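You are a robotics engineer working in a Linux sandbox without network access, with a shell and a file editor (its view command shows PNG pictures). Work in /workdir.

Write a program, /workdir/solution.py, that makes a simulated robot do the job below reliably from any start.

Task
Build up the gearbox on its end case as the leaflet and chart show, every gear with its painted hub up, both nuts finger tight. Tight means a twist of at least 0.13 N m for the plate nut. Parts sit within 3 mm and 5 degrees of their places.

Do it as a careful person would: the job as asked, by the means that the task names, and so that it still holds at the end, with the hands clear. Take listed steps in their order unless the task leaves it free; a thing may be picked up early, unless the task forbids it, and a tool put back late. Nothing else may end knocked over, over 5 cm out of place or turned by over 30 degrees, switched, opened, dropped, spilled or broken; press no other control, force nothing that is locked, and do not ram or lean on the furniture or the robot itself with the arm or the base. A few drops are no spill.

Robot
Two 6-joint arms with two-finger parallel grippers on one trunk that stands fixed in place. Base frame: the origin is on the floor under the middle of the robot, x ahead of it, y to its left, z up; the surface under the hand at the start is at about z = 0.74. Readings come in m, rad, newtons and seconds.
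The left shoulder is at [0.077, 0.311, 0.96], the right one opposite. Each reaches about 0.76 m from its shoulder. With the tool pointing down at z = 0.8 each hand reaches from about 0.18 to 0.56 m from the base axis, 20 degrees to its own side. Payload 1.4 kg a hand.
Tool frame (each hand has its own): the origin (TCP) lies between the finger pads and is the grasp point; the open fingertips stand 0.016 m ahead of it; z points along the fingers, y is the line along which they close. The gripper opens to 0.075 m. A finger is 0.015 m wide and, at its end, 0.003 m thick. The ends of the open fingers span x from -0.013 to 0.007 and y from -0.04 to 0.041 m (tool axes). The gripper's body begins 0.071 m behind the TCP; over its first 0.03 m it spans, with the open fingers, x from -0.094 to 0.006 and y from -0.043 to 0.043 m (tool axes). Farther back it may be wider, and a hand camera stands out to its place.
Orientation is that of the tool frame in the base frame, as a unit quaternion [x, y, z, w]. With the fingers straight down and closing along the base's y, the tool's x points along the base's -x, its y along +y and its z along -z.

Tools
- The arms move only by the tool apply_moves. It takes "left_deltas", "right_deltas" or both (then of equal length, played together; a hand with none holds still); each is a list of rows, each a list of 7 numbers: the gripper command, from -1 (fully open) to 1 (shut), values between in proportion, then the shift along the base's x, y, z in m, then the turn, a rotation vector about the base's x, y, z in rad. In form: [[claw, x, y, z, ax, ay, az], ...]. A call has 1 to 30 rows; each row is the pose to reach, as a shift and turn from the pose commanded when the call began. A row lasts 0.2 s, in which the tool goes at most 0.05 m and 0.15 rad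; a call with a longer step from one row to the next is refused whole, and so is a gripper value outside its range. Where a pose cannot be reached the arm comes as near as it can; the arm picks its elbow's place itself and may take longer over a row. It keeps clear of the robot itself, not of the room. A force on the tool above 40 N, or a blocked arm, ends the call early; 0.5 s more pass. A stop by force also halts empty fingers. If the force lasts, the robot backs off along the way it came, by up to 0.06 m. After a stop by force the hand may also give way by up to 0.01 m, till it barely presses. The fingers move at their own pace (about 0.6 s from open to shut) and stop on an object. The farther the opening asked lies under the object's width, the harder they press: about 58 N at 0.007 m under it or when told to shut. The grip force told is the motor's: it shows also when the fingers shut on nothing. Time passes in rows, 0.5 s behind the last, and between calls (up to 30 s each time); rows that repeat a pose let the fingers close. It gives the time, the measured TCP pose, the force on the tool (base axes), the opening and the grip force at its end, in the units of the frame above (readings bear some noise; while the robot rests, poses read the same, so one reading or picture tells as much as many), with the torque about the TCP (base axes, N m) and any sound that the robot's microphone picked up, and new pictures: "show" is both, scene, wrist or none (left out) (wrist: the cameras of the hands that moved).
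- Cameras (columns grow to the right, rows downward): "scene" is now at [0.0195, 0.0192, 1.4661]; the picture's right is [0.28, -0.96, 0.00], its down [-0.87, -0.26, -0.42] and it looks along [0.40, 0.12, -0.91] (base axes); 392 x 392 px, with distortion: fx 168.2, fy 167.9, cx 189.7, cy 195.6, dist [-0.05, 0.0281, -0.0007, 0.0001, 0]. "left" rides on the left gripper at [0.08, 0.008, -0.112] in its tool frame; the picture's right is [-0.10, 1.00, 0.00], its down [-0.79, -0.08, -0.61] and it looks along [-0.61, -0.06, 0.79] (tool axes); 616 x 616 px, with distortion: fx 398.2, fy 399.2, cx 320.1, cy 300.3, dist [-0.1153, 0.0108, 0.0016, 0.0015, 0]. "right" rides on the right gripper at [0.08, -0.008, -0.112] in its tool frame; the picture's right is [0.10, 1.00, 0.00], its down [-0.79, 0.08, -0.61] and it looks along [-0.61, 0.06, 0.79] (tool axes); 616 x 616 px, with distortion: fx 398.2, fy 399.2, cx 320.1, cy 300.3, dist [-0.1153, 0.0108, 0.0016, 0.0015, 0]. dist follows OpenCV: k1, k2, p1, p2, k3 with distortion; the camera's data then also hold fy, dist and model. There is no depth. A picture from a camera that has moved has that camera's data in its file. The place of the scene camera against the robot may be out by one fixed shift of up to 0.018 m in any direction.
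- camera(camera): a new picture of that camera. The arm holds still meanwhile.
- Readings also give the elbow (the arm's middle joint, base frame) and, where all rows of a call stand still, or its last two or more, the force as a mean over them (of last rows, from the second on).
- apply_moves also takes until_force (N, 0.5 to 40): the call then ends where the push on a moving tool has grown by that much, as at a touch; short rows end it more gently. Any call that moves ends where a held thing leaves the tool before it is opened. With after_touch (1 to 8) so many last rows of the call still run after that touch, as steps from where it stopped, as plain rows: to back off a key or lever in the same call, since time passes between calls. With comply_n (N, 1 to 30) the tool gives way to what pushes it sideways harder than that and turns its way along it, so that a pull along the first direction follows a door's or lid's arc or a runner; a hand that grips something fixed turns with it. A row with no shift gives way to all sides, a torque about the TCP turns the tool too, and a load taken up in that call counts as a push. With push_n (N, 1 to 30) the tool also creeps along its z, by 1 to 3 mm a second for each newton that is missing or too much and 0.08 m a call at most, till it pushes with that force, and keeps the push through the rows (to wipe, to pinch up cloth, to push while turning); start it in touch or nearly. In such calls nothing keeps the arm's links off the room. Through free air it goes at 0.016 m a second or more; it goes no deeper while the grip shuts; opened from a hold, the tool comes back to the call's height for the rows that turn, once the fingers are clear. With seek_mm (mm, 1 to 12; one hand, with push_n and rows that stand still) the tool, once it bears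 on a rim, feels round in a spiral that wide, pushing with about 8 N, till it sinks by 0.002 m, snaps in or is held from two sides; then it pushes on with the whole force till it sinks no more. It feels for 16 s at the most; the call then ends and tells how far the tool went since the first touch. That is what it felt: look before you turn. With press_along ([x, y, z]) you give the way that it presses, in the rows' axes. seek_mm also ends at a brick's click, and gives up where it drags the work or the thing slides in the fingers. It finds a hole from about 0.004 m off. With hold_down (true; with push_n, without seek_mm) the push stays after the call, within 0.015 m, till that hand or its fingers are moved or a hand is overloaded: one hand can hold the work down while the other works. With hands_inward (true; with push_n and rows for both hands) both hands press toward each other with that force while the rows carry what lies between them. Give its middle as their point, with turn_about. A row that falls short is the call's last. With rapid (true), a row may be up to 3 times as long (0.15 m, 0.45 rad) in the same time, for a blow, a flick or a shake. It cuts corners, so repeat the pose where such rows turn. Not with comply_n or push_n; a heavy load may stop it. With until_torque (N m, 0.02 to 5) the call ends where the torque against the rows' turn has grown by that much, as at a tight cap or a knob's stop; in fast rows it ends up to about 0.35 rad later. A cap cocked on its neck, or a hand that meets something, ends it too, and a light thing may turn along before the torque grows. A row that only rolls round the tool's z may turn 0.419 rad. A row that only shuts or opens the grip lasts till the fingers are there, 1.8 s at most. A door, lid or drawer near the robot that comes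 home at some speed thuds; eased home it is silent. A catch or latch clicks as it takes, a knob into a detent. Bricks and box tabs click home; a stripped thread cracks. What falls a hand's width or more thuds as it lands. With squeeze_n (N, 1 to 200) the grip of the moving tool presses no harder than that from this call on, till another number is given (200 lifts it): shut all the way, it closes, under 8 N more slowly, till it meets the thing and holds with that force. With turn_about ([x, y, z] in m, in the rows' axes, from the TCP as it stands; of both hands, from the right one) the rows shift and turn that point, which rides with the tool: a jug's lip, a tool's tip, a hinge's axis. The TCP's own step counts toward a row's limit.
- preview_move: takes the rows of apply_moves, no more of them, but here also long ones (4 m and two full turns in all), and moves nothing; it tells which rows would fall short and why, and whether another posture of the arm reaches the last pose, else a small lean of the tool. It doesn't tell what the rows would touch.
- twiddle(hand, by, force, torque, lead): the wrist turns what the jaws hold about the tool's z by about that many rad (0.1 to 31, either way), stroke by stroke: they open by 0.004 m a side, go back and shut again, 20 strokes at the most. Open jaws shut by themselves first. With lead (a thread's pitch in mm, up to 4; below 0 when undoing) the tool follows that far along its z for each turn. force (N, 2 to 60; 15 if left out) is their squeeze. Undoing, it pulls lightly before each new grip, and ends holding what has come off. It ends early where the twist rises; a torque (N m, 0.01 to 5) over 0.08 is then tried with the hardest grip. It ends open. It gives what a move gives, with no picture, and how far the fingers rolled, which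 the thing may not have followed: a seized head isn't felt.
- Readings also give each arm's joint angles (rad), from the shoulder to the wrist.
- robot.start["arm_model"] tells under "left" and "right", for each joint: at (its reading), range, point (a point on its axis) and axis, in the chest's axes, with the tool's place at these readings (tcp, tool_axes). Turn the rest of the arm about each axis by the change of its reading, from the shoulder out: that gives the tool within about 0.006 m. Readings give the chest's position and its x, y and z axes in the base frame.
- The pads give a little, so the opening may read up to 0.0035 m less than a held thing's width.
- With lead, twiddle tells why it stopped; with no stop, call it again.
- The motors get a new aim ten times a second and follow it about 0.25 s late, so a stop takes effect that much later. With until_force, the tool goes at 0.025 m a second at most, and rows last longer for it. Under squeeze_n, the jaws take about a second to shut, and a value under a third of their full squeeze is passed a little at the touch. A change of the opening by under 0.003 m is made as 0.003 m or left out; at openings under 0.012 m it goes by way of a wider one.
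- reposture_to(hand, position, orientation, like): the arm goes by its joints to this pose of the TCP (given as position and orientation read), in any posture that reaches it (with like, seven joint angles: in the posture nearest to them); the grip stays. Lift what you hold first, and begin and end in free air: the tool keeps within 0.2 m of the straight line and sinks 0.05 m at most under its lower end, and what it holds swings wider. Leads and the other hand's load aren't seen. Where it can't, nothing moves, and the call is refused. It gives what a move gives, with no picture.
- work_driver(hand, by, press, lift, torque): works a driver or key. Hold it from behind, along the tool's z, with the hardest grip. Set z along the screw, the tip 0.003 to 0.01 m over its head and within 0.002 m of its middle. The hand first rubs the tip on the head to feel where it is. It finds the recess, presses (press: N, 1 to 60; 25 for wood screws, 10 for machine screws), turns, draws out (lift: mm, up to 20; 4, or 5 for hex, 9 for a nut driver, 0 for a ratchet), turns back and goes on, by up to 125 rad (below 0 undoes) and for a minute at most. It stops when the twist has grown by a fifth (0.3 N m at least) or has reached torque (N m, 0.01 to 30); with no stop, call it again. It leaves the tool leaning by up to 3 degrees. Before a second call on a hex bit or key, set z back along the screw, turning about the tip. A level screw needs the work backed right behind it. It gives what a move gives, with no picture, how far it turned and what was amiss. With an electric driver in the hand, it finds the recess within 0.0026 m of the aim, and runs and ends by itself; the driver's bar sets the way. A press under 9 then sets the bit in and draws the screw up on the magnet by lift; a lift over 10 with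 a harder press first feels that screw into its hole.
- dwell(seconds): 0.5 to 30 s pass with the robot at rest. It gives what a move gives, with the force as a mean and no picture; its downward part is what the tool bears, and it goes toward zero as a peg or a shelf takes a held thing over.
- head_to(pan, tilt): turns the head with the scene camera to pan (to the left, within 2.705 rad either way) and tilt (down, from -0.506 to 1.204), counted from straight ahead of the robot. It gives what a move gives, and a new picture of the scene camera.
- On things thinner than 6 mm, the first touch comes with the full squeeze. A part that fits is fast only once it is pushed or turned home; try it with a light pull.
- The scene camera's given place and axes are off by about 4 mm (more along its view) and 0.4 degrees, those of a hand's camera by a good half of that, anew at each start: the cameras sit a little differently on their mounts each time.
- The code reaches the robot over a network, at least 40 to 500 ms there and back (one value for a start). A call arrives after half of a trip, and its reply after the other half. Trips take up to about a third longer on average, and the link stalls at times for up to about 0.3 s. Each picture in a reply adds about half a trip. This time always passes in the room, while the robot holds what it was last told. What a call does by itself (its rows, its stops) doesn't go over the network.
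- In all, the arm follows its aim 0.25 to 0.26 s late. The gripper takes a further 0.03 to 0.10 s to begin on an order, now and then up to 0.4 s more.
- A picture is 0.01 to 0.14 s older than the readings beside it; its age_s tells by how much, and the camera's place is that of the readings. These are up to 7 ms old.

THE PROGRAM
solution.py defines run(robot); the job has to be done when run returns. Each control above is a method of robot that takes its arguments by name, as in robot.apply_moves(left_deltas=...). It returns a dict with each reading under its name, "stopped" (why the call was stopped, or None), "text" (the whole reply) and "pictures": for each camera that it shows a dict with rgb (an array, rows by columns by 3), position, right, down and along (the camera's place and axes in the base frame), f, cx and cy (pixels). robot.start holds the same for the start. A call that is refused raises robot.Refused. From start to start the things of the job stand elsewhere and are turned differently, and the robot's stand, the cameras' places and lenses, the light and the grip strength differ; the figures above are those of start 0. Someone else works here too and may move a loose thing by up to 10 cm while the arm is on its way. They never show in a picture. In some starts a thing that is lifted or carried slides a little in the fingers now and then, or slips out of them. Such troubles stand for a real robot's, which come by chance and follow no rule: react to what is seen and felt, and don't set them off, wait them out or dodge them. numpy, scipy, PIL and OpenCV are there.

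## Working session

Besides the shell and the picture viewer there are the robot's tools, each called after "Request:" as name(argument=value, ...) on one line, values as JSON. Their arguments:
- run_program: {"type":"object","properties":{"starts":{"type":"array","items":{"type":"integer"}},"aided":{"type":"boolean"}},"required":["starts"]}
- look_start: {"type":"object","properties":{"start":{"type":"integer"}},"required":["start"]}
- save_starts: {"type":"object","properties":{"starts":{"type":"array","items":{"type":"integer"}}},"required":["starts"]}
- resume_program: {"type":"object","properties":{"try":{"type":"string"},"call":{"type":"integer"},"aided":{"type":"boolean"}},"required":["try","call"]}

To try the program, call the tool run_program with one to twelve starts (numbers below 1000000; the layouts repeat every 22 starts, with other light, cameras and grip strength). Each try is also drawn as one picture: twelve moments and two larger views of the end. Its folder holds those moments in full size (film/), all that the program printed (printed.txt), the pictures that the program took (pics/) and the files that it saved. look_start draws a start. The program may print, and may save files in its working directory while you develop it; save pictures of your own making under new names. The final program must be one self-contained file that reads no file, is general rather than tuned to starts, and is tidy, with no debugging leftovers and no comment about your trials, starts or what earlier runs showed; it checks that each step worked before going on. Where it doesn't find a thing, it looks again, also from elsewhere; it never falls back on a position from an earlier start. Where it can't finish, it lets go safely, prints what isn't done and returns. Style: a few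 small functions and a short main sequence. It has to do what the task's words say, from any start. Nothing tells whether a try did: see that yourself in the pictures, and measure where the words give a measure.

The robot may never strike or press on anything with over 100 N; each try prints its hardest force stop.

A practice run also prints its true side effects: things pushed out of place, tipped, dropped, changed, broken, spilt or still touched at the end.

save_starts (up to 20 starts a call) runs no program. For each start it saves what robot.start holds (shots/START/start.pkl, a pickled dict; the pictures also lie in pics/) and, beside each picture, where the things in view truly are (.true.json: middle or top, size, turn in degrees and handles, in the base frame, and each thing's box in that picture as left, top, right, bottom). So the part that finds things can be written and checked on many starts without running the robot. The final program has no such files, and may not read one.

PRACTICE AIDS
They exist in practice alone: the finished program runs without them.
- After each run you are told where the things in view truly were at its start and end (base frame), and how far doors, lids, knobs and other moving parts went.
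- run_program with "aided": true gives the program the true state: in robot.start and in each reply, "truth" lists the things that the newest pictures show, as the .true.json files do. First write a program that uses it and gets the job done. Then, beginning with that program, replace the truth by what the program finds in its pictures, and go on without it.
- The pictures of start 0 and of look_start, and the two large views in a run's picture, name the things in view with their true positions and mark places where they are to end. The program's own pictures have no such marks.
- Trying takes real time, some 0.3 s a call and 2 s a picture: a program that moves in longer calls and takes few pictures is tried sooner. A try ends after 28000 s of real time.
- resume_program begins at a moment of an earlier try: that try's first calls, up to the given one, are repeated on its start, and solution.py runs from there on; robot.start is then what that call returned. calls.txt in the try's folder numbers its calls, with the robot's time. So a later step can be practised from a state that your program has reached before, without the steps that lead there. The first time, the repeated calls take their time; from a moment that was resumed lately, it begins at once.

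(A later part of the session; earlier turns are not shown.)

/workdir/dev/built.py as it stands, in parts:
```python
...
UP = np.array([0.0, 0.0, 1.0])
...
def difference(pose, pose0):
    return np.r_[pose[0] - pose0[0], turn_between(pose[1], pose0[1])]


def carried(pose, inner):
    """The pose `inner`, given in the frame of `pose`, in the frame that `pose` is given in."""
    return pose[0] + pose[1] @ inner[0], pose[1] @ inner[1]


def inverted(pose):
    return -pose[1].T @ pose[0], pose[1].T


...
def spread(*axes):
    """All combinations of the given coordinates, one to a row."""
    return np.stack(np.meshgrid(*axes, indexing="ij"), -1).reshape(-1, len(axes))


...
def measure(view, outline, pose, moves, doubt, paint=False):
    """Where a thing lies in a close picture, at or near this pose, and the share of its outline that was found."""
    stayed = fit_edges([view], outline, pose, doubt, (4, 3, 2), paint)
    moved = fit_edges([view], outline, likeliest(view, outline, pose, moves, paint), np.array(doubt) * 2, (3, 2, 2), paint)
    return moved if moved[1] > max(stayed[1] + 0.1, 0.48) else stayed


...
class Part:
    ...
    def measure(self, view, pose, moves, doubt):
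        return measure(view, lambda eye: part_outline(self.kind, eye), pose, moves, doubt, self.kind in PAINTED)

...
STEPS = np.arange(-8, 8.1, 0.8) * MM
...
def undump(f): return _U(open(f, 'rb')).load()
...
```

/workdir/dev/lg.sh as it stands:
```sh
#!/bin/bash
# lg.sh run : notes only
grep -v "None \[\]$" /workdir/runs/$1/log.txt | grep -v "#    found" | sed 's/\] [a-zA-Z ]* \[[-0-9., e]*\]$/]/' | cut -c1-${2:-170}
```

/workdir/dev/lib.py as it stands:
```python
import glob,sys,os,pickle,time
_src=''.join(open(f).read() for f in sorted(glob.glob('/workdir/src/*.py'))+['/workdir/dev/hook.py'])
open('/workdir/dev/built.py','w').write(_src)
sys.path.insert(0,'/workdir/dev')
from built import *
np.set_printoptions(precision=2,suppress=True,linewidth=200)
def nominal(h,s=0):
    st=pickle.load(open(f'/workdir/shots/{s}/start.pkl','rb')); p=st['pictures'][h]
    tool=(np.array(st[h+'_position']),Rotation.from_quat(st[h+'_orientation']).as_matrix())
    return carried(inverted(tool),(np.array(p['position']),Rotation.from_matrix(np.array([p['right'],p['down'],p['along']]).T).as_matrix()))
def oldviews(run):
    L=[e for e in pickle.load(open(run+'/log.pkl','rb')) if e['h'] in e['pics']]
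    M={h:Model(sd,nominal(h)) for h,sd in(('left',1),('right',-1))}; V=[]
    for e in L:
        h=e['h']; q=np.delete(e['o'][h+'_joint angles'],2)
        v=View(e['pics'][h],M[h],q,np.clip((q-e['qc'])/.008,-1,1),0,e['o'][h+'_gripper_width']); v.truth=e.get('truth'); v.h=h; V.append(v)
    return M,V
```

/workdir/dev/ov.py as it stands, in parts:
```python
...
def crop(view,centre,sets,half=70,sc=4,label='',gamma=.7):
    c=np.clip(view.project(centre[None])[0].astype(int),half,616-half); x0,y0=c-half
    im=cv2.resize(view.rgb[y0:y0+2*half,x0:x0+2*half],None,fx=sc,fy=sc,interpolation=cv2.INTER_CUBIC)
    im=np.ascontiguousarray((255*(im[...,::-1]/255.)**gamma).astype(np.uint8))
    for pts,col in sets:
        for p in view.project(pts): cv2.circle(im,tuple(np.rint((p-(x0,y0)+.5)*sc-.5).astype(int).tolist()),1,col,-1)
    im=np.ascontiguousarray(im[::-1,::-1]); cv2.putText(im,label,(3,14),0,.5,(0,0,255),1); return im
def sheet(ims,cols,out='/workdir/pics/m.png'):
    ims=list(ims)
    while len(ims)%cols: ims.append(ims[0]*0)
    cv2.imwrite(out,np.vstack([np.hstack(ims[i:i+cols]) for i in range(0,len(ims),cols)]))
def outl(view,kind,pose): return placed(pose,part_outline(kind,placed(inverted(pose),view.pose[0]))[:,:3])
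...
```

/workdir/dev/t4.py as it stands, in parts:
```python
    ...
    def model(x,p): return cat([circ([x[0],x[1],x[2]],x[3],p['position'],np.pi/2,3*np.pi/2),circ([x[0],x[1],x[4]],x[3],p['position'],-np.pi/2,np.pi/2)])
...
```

```bash
cd /workdir && for s in 11 14; do echo "== $s"; dev/lg.sh 020_start$s 150 | grep -v -e poise -e "  loc" -e "  case" | sed 's/#  *//; s/  */ /g; s/\[ /[/g' | awk '/^>/{printf "\n"} {printf "%s; ", substr($0,1,62)}'; echo; done | sed -E 's/(see [0-9.]+) \[[^]]*\]/\1/g; s/(down|on|low) \[([^ ]+ [^ ]+ [^ ]+)[^]]*\]/\1 \2/g; s/ \[-?[0-9.]+, [^;]*;/;/g'
```

```text
== 11

> yellow gear left cost 0.8 [44. 10.9]; see 0.97; down 1.4 -1.5 -0.2 width 28.7; the yellow gear cannot be brought to its place in this hold; stand [375. -75. 740.] -49.96974072811029; 
> yellow gear left cost 0.8 [44. -50.2]; see 0.87; down 0.4 -0.9 0.3 width 28.7; the yellow gear cannot be brought to its place in this hold; stand [375. -75. 740.] -49.96974072811029; 
> yellow gear left cost 0.8 [44. -50.2]; see 0.98; down -0.3 -0.9 0.6 width 28.7; held 0.87 [1.6 -0.1 -0.2 1.8 -8.4 -1.7]; on 0.4 -1.2 -6.4; low -0.4 -0.5 0.8; seat 1.00 [0.4 0.8 0.1]; 
> red gear left cost 0.5 [30. 25.1]; see 1.00; down 0.6 -0.7 1.3 width 29.3; held 1.00 [-0.5 0. 0.1 2.5 -17.4 -1.3]; on -1. 0.8 -5.2; low -0.2 0.4 -0.1; seat 1.00 [-0.5 0.5 -0.9]; 
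> white gear left cost 0.7 [40. -2.6]; see 0.95; down 2.5 -1.5 -0.3 width 0.0; the white gear was not gripped well; 
> white gear left cost 0.6 [35. -10.2]; see 1.00; down 0.6 -1.4 -0.2 width 33.8; held 0.84 [2.8 0.1 0.7 -0.9 -9.6 0.7]; on 0.6 -0.9 -8.4; low -0.8 0.6 -0.2; seat 0.87 [-0.3 1. -0.4]; 
> brass hub left cost 0.5 [25. -31.1]; see 0.93; down 0.1 -2.1 0.2 width 55.0; held 0.93 [0.3 0. -0.2 0.3 -20.6 -0.1]; on 0.2 0.4 -9.; low -0.5 0.4 -3.1; seat 0.72 [-1.1 0.6 -0.4]; 
> sleeve left cost 0.8 [40. -61.5]; see 0.93; down -0. -1. -0.3 width 26.4; held 0.87 [1.4 -0. 0.3 -1.1 -1.5 1. ]; on 0.9 0.1 -9.6; low -0.9 -0.3 -0.1; seat 1.00 [-0.8 0. -0.9]; 
> orange gear left cost 0.5 [25. 11.2]; see 1.00; down 0.5 -0.1 0.3 width 29.2; held 0.97 [1.9 0.1 0.4 2. -10.4 -1.2]; on -0.2 0.1 -4.2; low 0.8 0.8 0.6; seat 1.00 [-0.5 -0. -0.5]; 
> yellow gear left cost 0.5 [30. -3.3]; see 1.00; down 0.6 -0.9 -0.1 width 28.7; held 0.97 [3.2 0. 0.1 -1.2 5.9 0.7]; on 0.3 -0.6 -11.8; low -0.8 0.1 -0.3; seat 1.00 [-1.2 0.4 -1. ]; 
> sleeve right cost 0.5 [30. -12.6]; see 0.89; down 0.5 3.4 -1.9 width 26.6; held 0.72 [1. 0.1 5.1 -13.8 11.2 8.1]; on -0.1 1.9 -6.1; low 0.9 2.2 5.7; seat 0.54 [-0.1 0.5 -5.6]; 
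> sleeve right cost 1.1 [44. 2.8]; see 0.87; down 1.9 2.2 1.4 width 26.3; held 0.59 [-2.3 -0.5 7.8 20.9 -7. -20.4]; on 0.7 0.4 -4.; low 8.7 2. 7.9; seat 1.00 [0.3 0.6 -0.5]; 
> blue gear left cost 0.5 [25. -3.8]; see 1.00; down 0.4 -1.7 0.8 width 29.0; held 1.00 [0.7 0.1 0.2 1.4 -7.8 -0.6]; on 0.9 -1.2 -9.8; low 0.6 0.7 -1.; seat 0.98 [1.2 0.4 0.5]; 
> green gear left cost 0.4 [25. 27.5]; see 0.97; down 0.9 0.6 0.3 width 29.2; held 0.97 [1. -0.1 1.1 2.4 -5. -1.2]; on -0.4 -1.1 -3.4; held 0.90 [0.3 0.1 -0.5 -2.3 2.7 1.1]; on 0.1 -0.7 -4.5; low -1.5 -0.4 -1.9; seat 0.98 [-1.7 -0.4 -1.3]; 
> brass hub right cost 0.5 [30. -13.]; see 0.93; down -1.1 1.9 -0.5 width 55.0; held 0.90 [2.6 -0.1 0. 3.6 -114.9 -1.6]; the brass hub cannot be brought to its place in this hold; stand [375. 0. 740.] 43.60281897270365; 
> brass hub left cost 0.4 [25. -43.7]; see 0.95; down -0.7 -0.3 -1.1 width 54.6; held 0.94 [2.2 0.1 0.6 1.5 2.4 -0.7]; on 0. -0.5 -9.6; low -1.1 0. -3.7; seat 0.90 [-1.5 0.3 0. ]; 
> sleeve right cost 1.0 [48. 8.2]; see 0.90; down 0.3 2.1 1.2 width 26.6; held 0.89 [-0.7 0.3 -0.4 -3.2 15.1 3.7]; on -0.8 3.1 -10.; low 0.1 1.1 0.6; seat 0.92 [0. 1.4 0.2]; 
> green gear left cost 0.4 [25. -2.4]; see 1.00; down 1.5 -1.9 0.1 width 28.7; held 0.95 [1.9 -0.1 0.7 1.9 1.5 -0.9]; on -0.2 -0.4 -4.6; low -0.6 0.8 -4.5; seat 0.96 [-0.7 0.5 -0.4]; 
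> blue gear left cost 0.9 [44. -33.6]; see 1.00; down 1.1 -1.6 0.7 width 28.9; room 15.401837208988322; held 0.77 [0.6 0. 0.3 0.7 -5.9 -0.6]; on 0. -1.3 -3.3; held 0.78 [0.1 -0. 0.1 0. 8.5 0. ]; on -0.6 -0. -8.6; low -1.3 0.9 -1.1; seat 0.98 [-1. 1. -2.1]; 
> bearing right cost 0.5 [30. 6.5]; see 0.88; down 0.3 -0.4 -0.8 width 40.6; held 0.71 [0.8 -0.1 0.6 2. -142.6 -0.9]; the bearing cannot be brought to its place in this hold; stand [375. 0. 740.] 43.60281897270365; 
> bearing left cost 0.4 [25. -43.8]; see 0.93; down 0.3 -0.5 -0.7 width 40.7; held 0.88 [2.2 0.1 0.2 0.1 8.9 -0.1]; on 0.6 -1.2 -11.2; low -0.8 0.3 -3.5; seat 0.77 [-0.7 -1.4 0.8]; 
> bearing right cost 0.6 [35. 16.1]; see 0.84; down 0.2 0.1 -0.2 width 40.2; held 0.67 [0.8 -0.1 -0.1 3.1 -10.3 -2.3]; on -2.2 1.1 -15.5; low -1.5 -0.1 -3.; seat 0.81 [-1.4 -0. 0.2]; 
== 14

> yellow gear left cost 0.9 [48. 24.6]; see 0.62; down 1.8 0.1 0.2 width 28.6; held 0.82 [4. 0.1 -1.9 -1.5 3.3 1.6]; on 1.5 -0.1 -3.9; low 1.2 0.2 0.2; seat 1.00 [0.7 -0.4 1.1]; 
> red gear left cost 0.6 [35. 20.9]; see 1.00; down 0.8 -2. -0.5 width 29.1; held 0.97 [2.5 -0. 1.3 -2.6 -7.2 1.7]; on -0. -1.3 -7.; low -0.3 -0.9 -0.5; seat 1.00 [-0.5 -0.1 -1.9]; 
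> white gear left cost 0.9 [44. 7.8]; see 1.00; down 1.4 -2.7 1.7 width 33.3; held 0.84 [3.3 0.1 -0.2 -3.2 3.7 3. ]; on -0.7 -0.5 -3.7; low -2.3 -0.1 -1.; seat 0.65 [-1.3 -0.2 -1.2]; 
> brass hub left cost 0.5 [25. -44.]; see 0.95; down -0.4 0. -0.5 width 55.0; held 0.93 [2.4 0. -0.1 -2.9 7.3 1.3]; on -0.4 0.3 -7.4; low -0.1 0.5 -1.8; seat 0.54 [-1. 1.3 -0.4]; 
> sleeve left cost 0.5 [30. -53.6]; see 0.98; down -0.3 -0.2 -1.4 width 26.8; held 0.77 [1.5 -0.1 2.5 -0.1 -22.9 -0.1]; on 2.4 -0.3 -4.1; low 2.5 1. 0.4; seat 0.90 [0.4 0.3 0.2]; 
> orange gear left cost 0.5 [30. 18.2]; see 1.00; down 1.9 -1.5 0.6 width 28.9; held 0.97 [1.8 0. 0.2 0.9 2.2 -0.5]; on -1.2 1. -9.5; low -1.8 0.8 -0.; seat 0.98 [-1.9 0.9 -1.4]; 
> yellow gear left cost 0.5 [30. -1.9]; see 1.00; down 0.9 -1.4 0.7 width 28.9; held 0.95 [1.9 0. 0.3 -1.8 -1.9 0.9]; on 0.6 -1.1 -8.6; low -0. 0.2 0.2; seat 0.98 [-0.8 0.5 -0.7]; 
> sleeve left cost 0.5 [25. -32.9]; see 0.98; down -0.4 -1.9 -0.2 width 26.4; held 0.74 [1.6 -0.2 0.6 -3.4 -3.9 1.7]; on 0.7 0.5 -4.3; low 0.4 2.1 -1.6; seat 0.29 [-0.1 0.6 -0.4]; 
> sleeve left cost 0.5 [25. -48.1]; see 0.91; down -0.1 -0.5 -1.3 width 26.7; held 0.84 [1.4 -0.1 0.9 0.2 -9.5 -0.1]; on -0.4 -0.5 -8.4; low -2.2 -0.6 -1.2; seat 0.73 [-1.1 -0.3 -4.7]; 
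> blue gear left cost 0.4 [25. 14.4]; see 1.00; down -0.2 0.1 0.3 width 29.0; held 0.97 [1.8 -0.2 1. 3.6 -6.3 -1.6]; on 1.8 -0.9 -9.3; low 0.9 -0.7 -1.4; seat 0.96 [0.4 -0.3 -0.1]; 
> green gear left cost 0.4 [25. 29.1]; see 1.00; down 2.6 -1. 1.4 width 28.9; held 0.85 [0.8 -0. -0.3 1.4 -2.2 -0.6]; on 0.1 -0.6 -4.1; low -0.3 1.6 -0.5; seat 0.98 [-0.3 0.9 -0.7]; 
> brass hub right cost 0.6 [35. 11.4]; see 0.94; down 0.4 0.3 -0.6 width 54.3; held 0.97 [0.7 -0. 0.6 1.6 -82. -0.9]; the brass hub cannot be brought to its place in this hold; stand [375. 50. 740.] 48.01278750418337; 
> brass hub left cost 0.5 [25. -38.5]; see 0.96; down -1. -0.7 -0.8 width 54.7; held 0.91 [2.4 0. 0.3 1.6 0.7 -0.7]; on -0.5 -1. -4.4; low -0.5 1.2 -2.5; seat 0.94 [-0.7 0.2 -1.4]; 
> sleeve right cost 0.8 [44. 20.3]; see 0.97; down 0. 2.4 -0.3 width 26.4; held 0.81 [0.8 -0.2 0. -0.5 -44.7 0.1]; on 1. 2.6 2.5; the sleeve cannot be brought to its place in this hold; stand [375. 100. 740.] 51.779567945149985; 
> sleeve left cost 0.5 [25. -32.3]; see 0.96; down 0.4 -2.2 0.3 width 26.3; held 0.91 [1.6 -0. 1.2 -1.9 -15.9 0.6]; on 0.8 -1.2 -8.9; low -1.1 -0.1 -2.7; seat 0.97 [-1. -0.3 -0.5]; 
> green gear left cost 0.5 [25. 2.6]; see 1.00; down 0.1 -0.3 0.6 width 29.3; held 0.89 [1.5 -0.1 0.2 1.5 4.6 -0.7]; on 0.5 -1.9 -4.2; low -0.3 1.8 -0.3; seat 0.98 [0.5 1.8 -0.8]; 
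> blue gear left cost 0.9 [35. -35.7]; see 0.90; down 1.9 0.5 3.6 width 29.1; room 16.057257977718503; held 0.94 [-0.6 -0. 0.6 -2.9 9.3 2.1]; on -0.3 -0.3 -9.4; low -0.9 0.6 0.2; seat 0.91 [-0.3 0.6 -1. ]; 
> bearing right cost 0.6 [35. -14.6]; see 0.88; down 1.9 0.3 -0.6 width 40.7; held 0.67 [1.2 -0.3 0.4 -3. -110.7 1.9]; the bearing cannot be brought to its place in this hold; stand [375. 25. 740.] 45.895173710211104; 
> bearing left cost 0.5 [25. -41.]; see 0.89; down 1.5 -0.4 0.1 width 40.2; held 0.91 [1. -0. -0.2 1.5 8. -0.7]; on 0.7 -0.8 -8.; low -0.3 0.2 -2.3; seat 0.85 [-0.1 -0.1 1.5]; 
> bearing right cost 0.8 [44. 8.]; see 0.74; down -1.2 2.4 -0.5 width 40.2; held 0.76 [1.8 -0.1 1.5 0.8 -78.1 -0.5]; the bearing cannot be brought to its place in this hold; stand [375. 75. 740.] 49.96974072811034; 
> bearing left cost 0.5 [25. -35.2]; see 0.90; down -1.5 -0.2 -1.3 width 40.6; held 0.88 [3.8 -0. 0.2 0.2 9.6 -0.1]; on 0.2 -2. -9.; low -1. 0.6 -2.6; seat 0.85 [-0.9 0.9 -0.4]; 
```

```bash
cd /workdir && cat > /tmp/a.py <<'E'
import sys; sys.path.insert(0,'/workdir/dev')
from ov import *
ims=[]
for s in (11,14):
  for f in sorted(glob.glob(f'runs/020_start{s}/k*_over.pkl')):
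    v,held,case,h=undump(f)
    if v.model.side<0:
        tool=v.tool(); P=carried(tool,held.pose)
        slips = spread(STEPS, [0], STEPS, [0], np.linspace(-0.4, 0.4, 17), [0]) @ block_diag(tool[1], tool[1]).T
        Q,sh=held.measure(v,P,slips,[1.2e-3]*3+[.02]*3)
        ims.append(crop(v,P[0]+UP*.005,[(outl(v,held.kind,P),(255,0,255)),(outl(v,held.kind,Q),(0,255,0))],half=100,sc=2,label='%d %s %.0f'%(s,f[-12:-9],difference(carried(inverted(tool),Q),held.pose)[4]*1e3)))
sheet(ims,4)
E
python /tmp/a.py
```

```text
(no output)
```

View /workdir/pics/m.png

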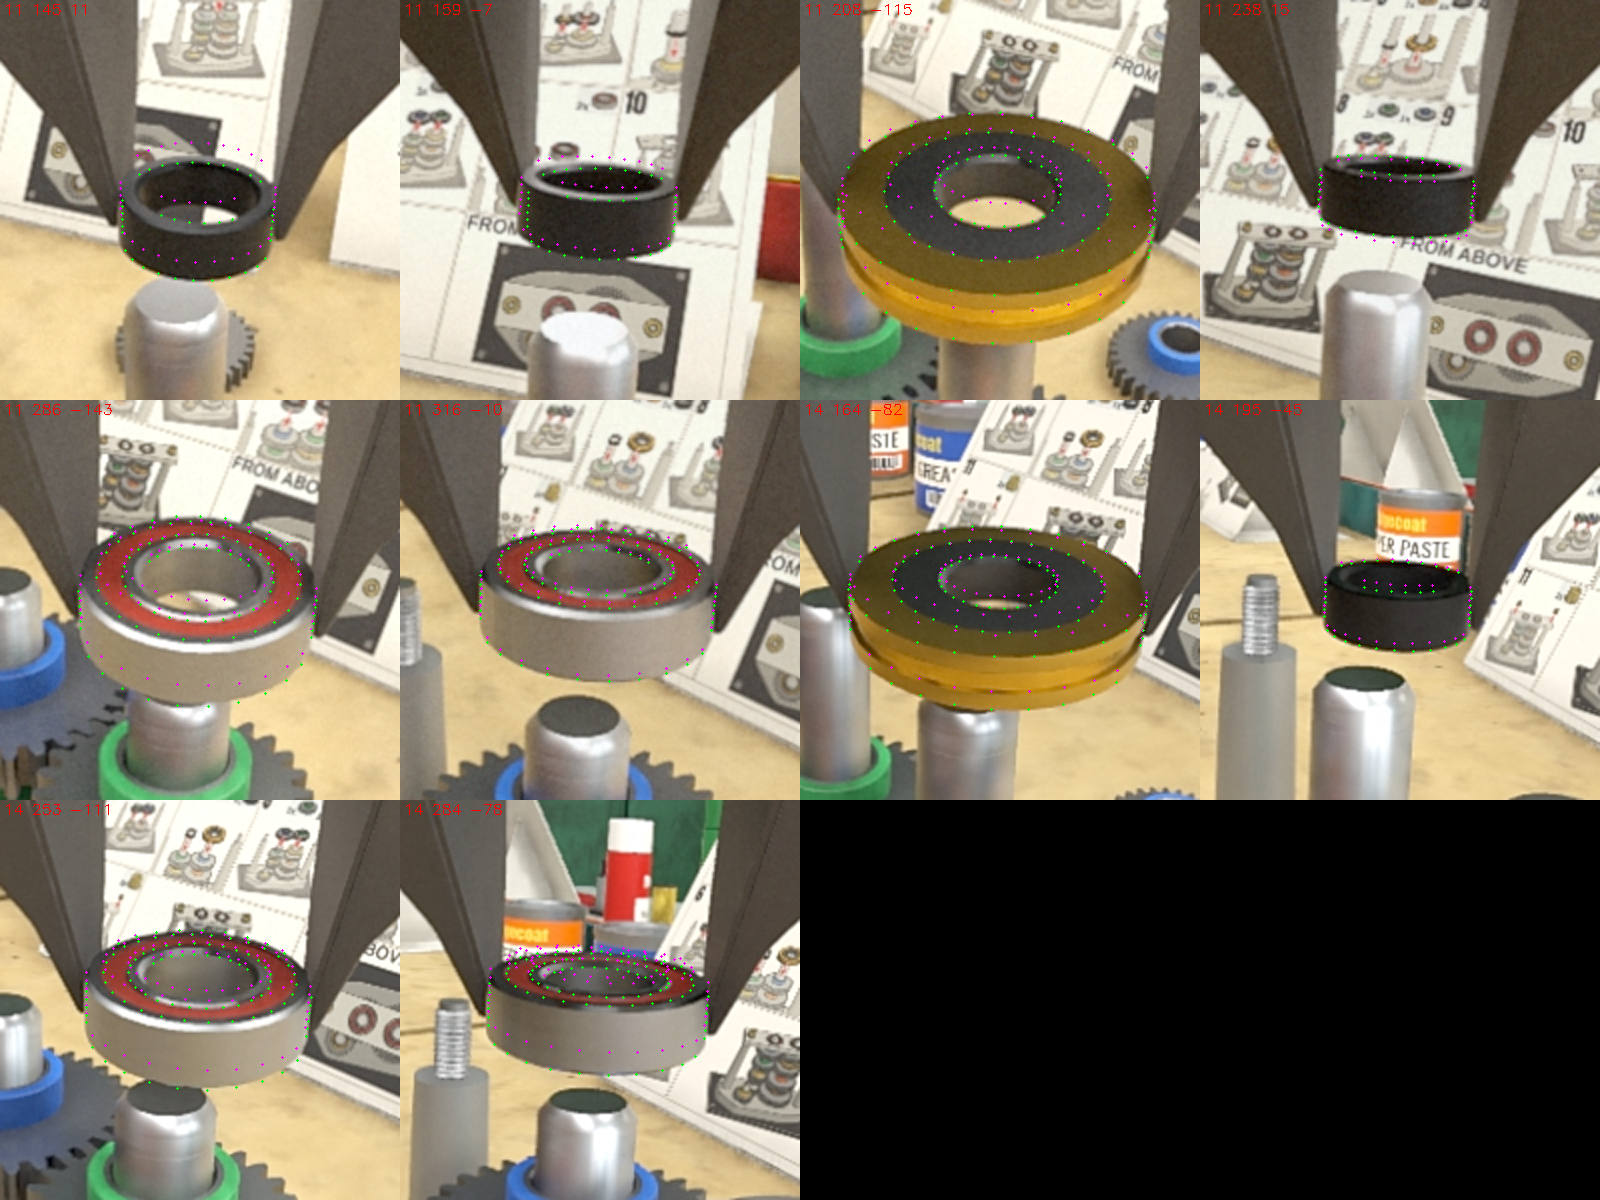

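```bash
cd /workdir; ls; wc -l src/*; cat src/a_base.py src/b_model.py
```

```text
dev
pics
runs
shots
solution.py
src
start0
  134 src/a_base.py
   66 src/b_model.py
  263 src/c_view.py
  310 src/d_find.py
  140 src/e_arm.py
  126 src/f_plan.py
  143 src/g_bench.py
  163 src/h_work.py
  104 src/i_build.py
 1449 total
"""Builds the gearbox on its end case, level by level, with two soft arms and their hand cameras."""
from collections import Counter, namedtuple
from dataclasses import dataclass
from itertools import combinations, product

import cv2
import numpy as np
from scipy.linalg import block_diag
from scipy.spatial.distance import cdist
from scipy.spatial.transform import Rotation

MM = 0.001
BENCH = 0.74
UP = np.array([0.0, 0.0, 1.0])


class Trouble(Exception):
    """A step could not be done."""


# ---------------------------------------------------------------- geometry

def rot_x(a):
    c, s = np.cos(a), np.sin(a)
    return np.array([[1, 0, 0], [0, c, -s], [0, s, c]])


def rot_y(a):
    c, s = np.cos(a), np.sin(a)
    return np.array([[c, 0, s], [0, 1, 0], [-s, 0, c]])


def rot_z(a):
    c, s = np.cos(a), np.sin(a)
    return np.array([[c, -s, 0], [s, c, 0], [0, 0, 1]])


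def turn(vector):
    return cv2.Rodrigues(np.array(vector, float))[0]


def turn_between(R, R0):
    return Rotation.from_matrix(R @ R0.T).as_rotvec()


def shifted(pose, by):
    return pose[0] + by[:3], turn(by[3:]) @ pose[1]


def difference(pose, pose0):
    return np.r_[pose[0] - pose0[0], turn_between(pose[1], pose0[1])]


def carried(pose, inner):
    """The pose `inner`, given in the frame of `pose`, in the frame that `pose` is given in."""
    return pose[0] + pose[1] @ inner[0], pose[1] @ inner[1]


def inverted(pose):
    return -pose[1].T @ pose[0], pose[1].T


def placed(pose, points):
    return points @ pose[1].T + pose[0]


def facing(yaw, lean):
    """Tool axes with the jaws level: fingers down, leaning by `lean` toward the heading `yaw`."""
    return rot_z(yaw) @ rot_y(np.pi - lean)


def spread(*axes):
    """All combinations of the given coordinates, one to a row."""
    return np.stack(np.meshgrid(*axes, indexing="ij"), -1).reshape(-1, len(axes))


def length(vectors):
    return np.linalg.norm(vectors, axis=-1)


def jacobian(f, x, step=1e-5):
    y = f(x)
    return y, np.column_stack([(f(x + d) - y) / step for d in np.eye(len(x)) * step])


# ---------------------------------------------------------------- the arm's linkage

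Q_MIN = np.array([-2.55, -1.50, 0.42, -1.50, 0.25, -2.02])
Q_MAX = np.array([2.98, 2.02, 3.02, 1.50, 2.90, 2.02])
SHOULDER = np.array([0.06, 0.30, 0.96])
REACH_OUT, UPPER_ARM, FOREARM, WRIST = 0.02, 0.264, np.array([-0.06, 0, 0.245]), 0.074
HAND = np.array([0.044, 0, 0.1663])


def linkage(side, q):
    """Tool pose, and each joint's point and axis, at the joint angles q (side: 1 left, -1 right)."""
    R = rot_z(-side * q[0])
    points, axes = [SHOULDER * [1, side, 1]], [-side * UP]
    points.append(points[0] + R[:, 0] * REACH_OUT)
    for angle, link in zip(q[1:4], (UP * UPPER_ARM, FOREARM, UP * WRIST)):
        axes.append(R[:, 1])
        R = R @ rot_y(angle)
        points.append(points[-1] + R @ link)
    axes.append(-side * R[:, 0])
    R = R @ rot_x(-side * (q[4] - np.pi / 2)) @ rot_z(-side * q[5])
    return (points[-1] + R @ HAND, R), np.array(points + points[-1:]), np.array(axes + [-side * R[:, 2]])


def forward(side, q):
    return linkage(side, q)[0]


def slack(q):
    """How far the joints are from the nearest end of their ranges."""
    return np.minimum(q - Q_MIN, Q_MAX - q).min()


def inverse(side, pose):
    """Joint angles for a tool pose; beyond the arm's length, those of the stretched arm."""
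    w = pose[0] - pose[1] @ HAND - SHOULDER * [1, side, 1]
    swing = np.arctan2(w[1], w[0])
    M = rot_z(-swing) @ pose[1]
    dip, bend = np.arctan2(M[0, 2], M[2, 2]) % (2 * np.pi), np.arcsin(np.clip(-M[1, 2], -1, 1))
    N = (rot_y(dip) @ rot_x(bend)).T @ M
    r, h = np.hypot(w[0], w[1]) - REACH_OUT - WRIST * np.sin(dip), w[2] - WRIST * np.cos(dip)
    fore = np.linalg.norm(FOREARM)
    cosine = np.clip((r * r + h * h - UPPER_ARM ** 2 - fore ** 2) / (2 * UPPER_ARM * fore), -1, 0.99)
    fold = np.arccos(cosine)
    lift = np.arctan2(r, h) - np.arctan2(fore * np.sin(fold), UPPER_ARM + fore * cosine)
    elbow = fold - np.arctan2(FOREARM[0], FOREARM[2])
    return np.array([-side * swing, lift, elbow, dip - lift - elbow, np.pi / 2 - side * bend,
                     -side * np.arctan2(N[1, 0], N[0, 0])])


def twists(points, axes, at):
    """Shift of the point `at` and turn, per radian about each axis."""
    return np.r_[np.cross(axes, at - points).T, axes.T]


class Model:
    """Where an arm's tool and camera truly are for given joint readings; learnt from the pictures."""

    ZERO, SAG, PLAY, BASE, PALM = (slice(a, a + 6) for a in range(0, 30, 6))
    DOUBT = np.r_[25, 10, 10, 50, 50, 50, 0.1, 1, 1, 6, 6, 0.1, 3, 1, 1, 2, 3, 2,
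                  4, 4, 4, 12, 20, 0.1, 1, 1, 1, 4, 4, 4] * MM
    SCATTER = np.array([1.2, 0.7, 0.7, 1.5, 1.5, 1.8]) * MM

    def __init__(self, side, mount):
        self.side, self.mount, self.shoulder = side, mount, SHOULDER * [1, side, 1]
        self.values = np.zeros(30)
        self.doubt()

    def doubt(self):
        self.mean, self.weight, self.leftovers = np.zeros(30), np.diag(self.DOUBT ** -2.0), np.zeros((0, 12))

    def ends(self):
        """How the arm's foot and its palm sit, against the drawing."""
        foot = carried(shifted((self.shoulder, np.eye(3)), self.values[self.BASE]), (-self.shoulder, np.eye(3)))
        return foot, shifted((np.zeros(3), np.eye(3)), self.values[self.PALM])

    def torques(self, q, load):
        tool, points, axes = linkage(self.side, q)
        masses = np.array([0, 1.4, 1.0, 0.4, 0.4, 0.7, load])
        centres = np.array([points[0], points[1:3].mean(0), points[2:4].mean(0), points[3], points[4],
                            points[4] + 0.07 * tool[1][:, 2], tool[0]])
        moments = [masses[j:] @ (centres[j:] - points[j]) for j in range(6)]
        return (axes * np.cross(moments, -9.8 * UP)).sum(1)

    def leftover(self, q):
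        """What the model left unexplained in the latest pictures taken near this posture."""
        seen, extras = self.leftovers[:, :6], self.leftovers[:, 6:]
        near = 0.8 * np.exp(-np.sum((q - seen) ** 2, 1) / 0.25)
        return near * np.cumprod(1 - near) / (1 - near) @ extras

    def bend(self, q, play, load):
        v = self.values
        return v[self.ZERO] + v[self.SAG] * self.torques(q, load) + v[self.PLAY] * play

    def tool(self, q, play=0, load=0):
        foot, palm = self.ends()
        return carried(carried(foot, forward(self.side, q + self.bend(q, play, load) + self.leftover(q))), palm)

    def readings_for(self, pose, load=0):
        """The joint readings at which the tool truly has this pose."""
        foot, palm = self.ends()
        true = inverse(self.side, carried(carried(inverted(foot), pose), inverted(palm)))
        q = true - self.values[self.ZERO]
        return true - self.bend(q, 0, load) - self.leftover(q)

    def camera(self, q, play, load, extra):
        """The camera's pose, and how it moves with each of the model's values."""
        foot, palm = self.ends()
        tool, points, axes = linkage(self.side, q + self.bend(q, play, load) + extra)
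        tool, shifts = carried(carried(foot, tool), palm), np.eye(6)[:, :3]
        pose = carried(tool, self.mount)
        joints = twists(placed(foot, points), axes @ foot[1].T, pose[0])
        rigid = [np.c_[shifts @ R, twists(pivot, R.T, pose[0])] for pivot, R in ((self.shoulder, np.eye(3)), tool)]
        return pose, np.hstack([joints, joints * self.torques(q, load), joints * play] + rigid)
```

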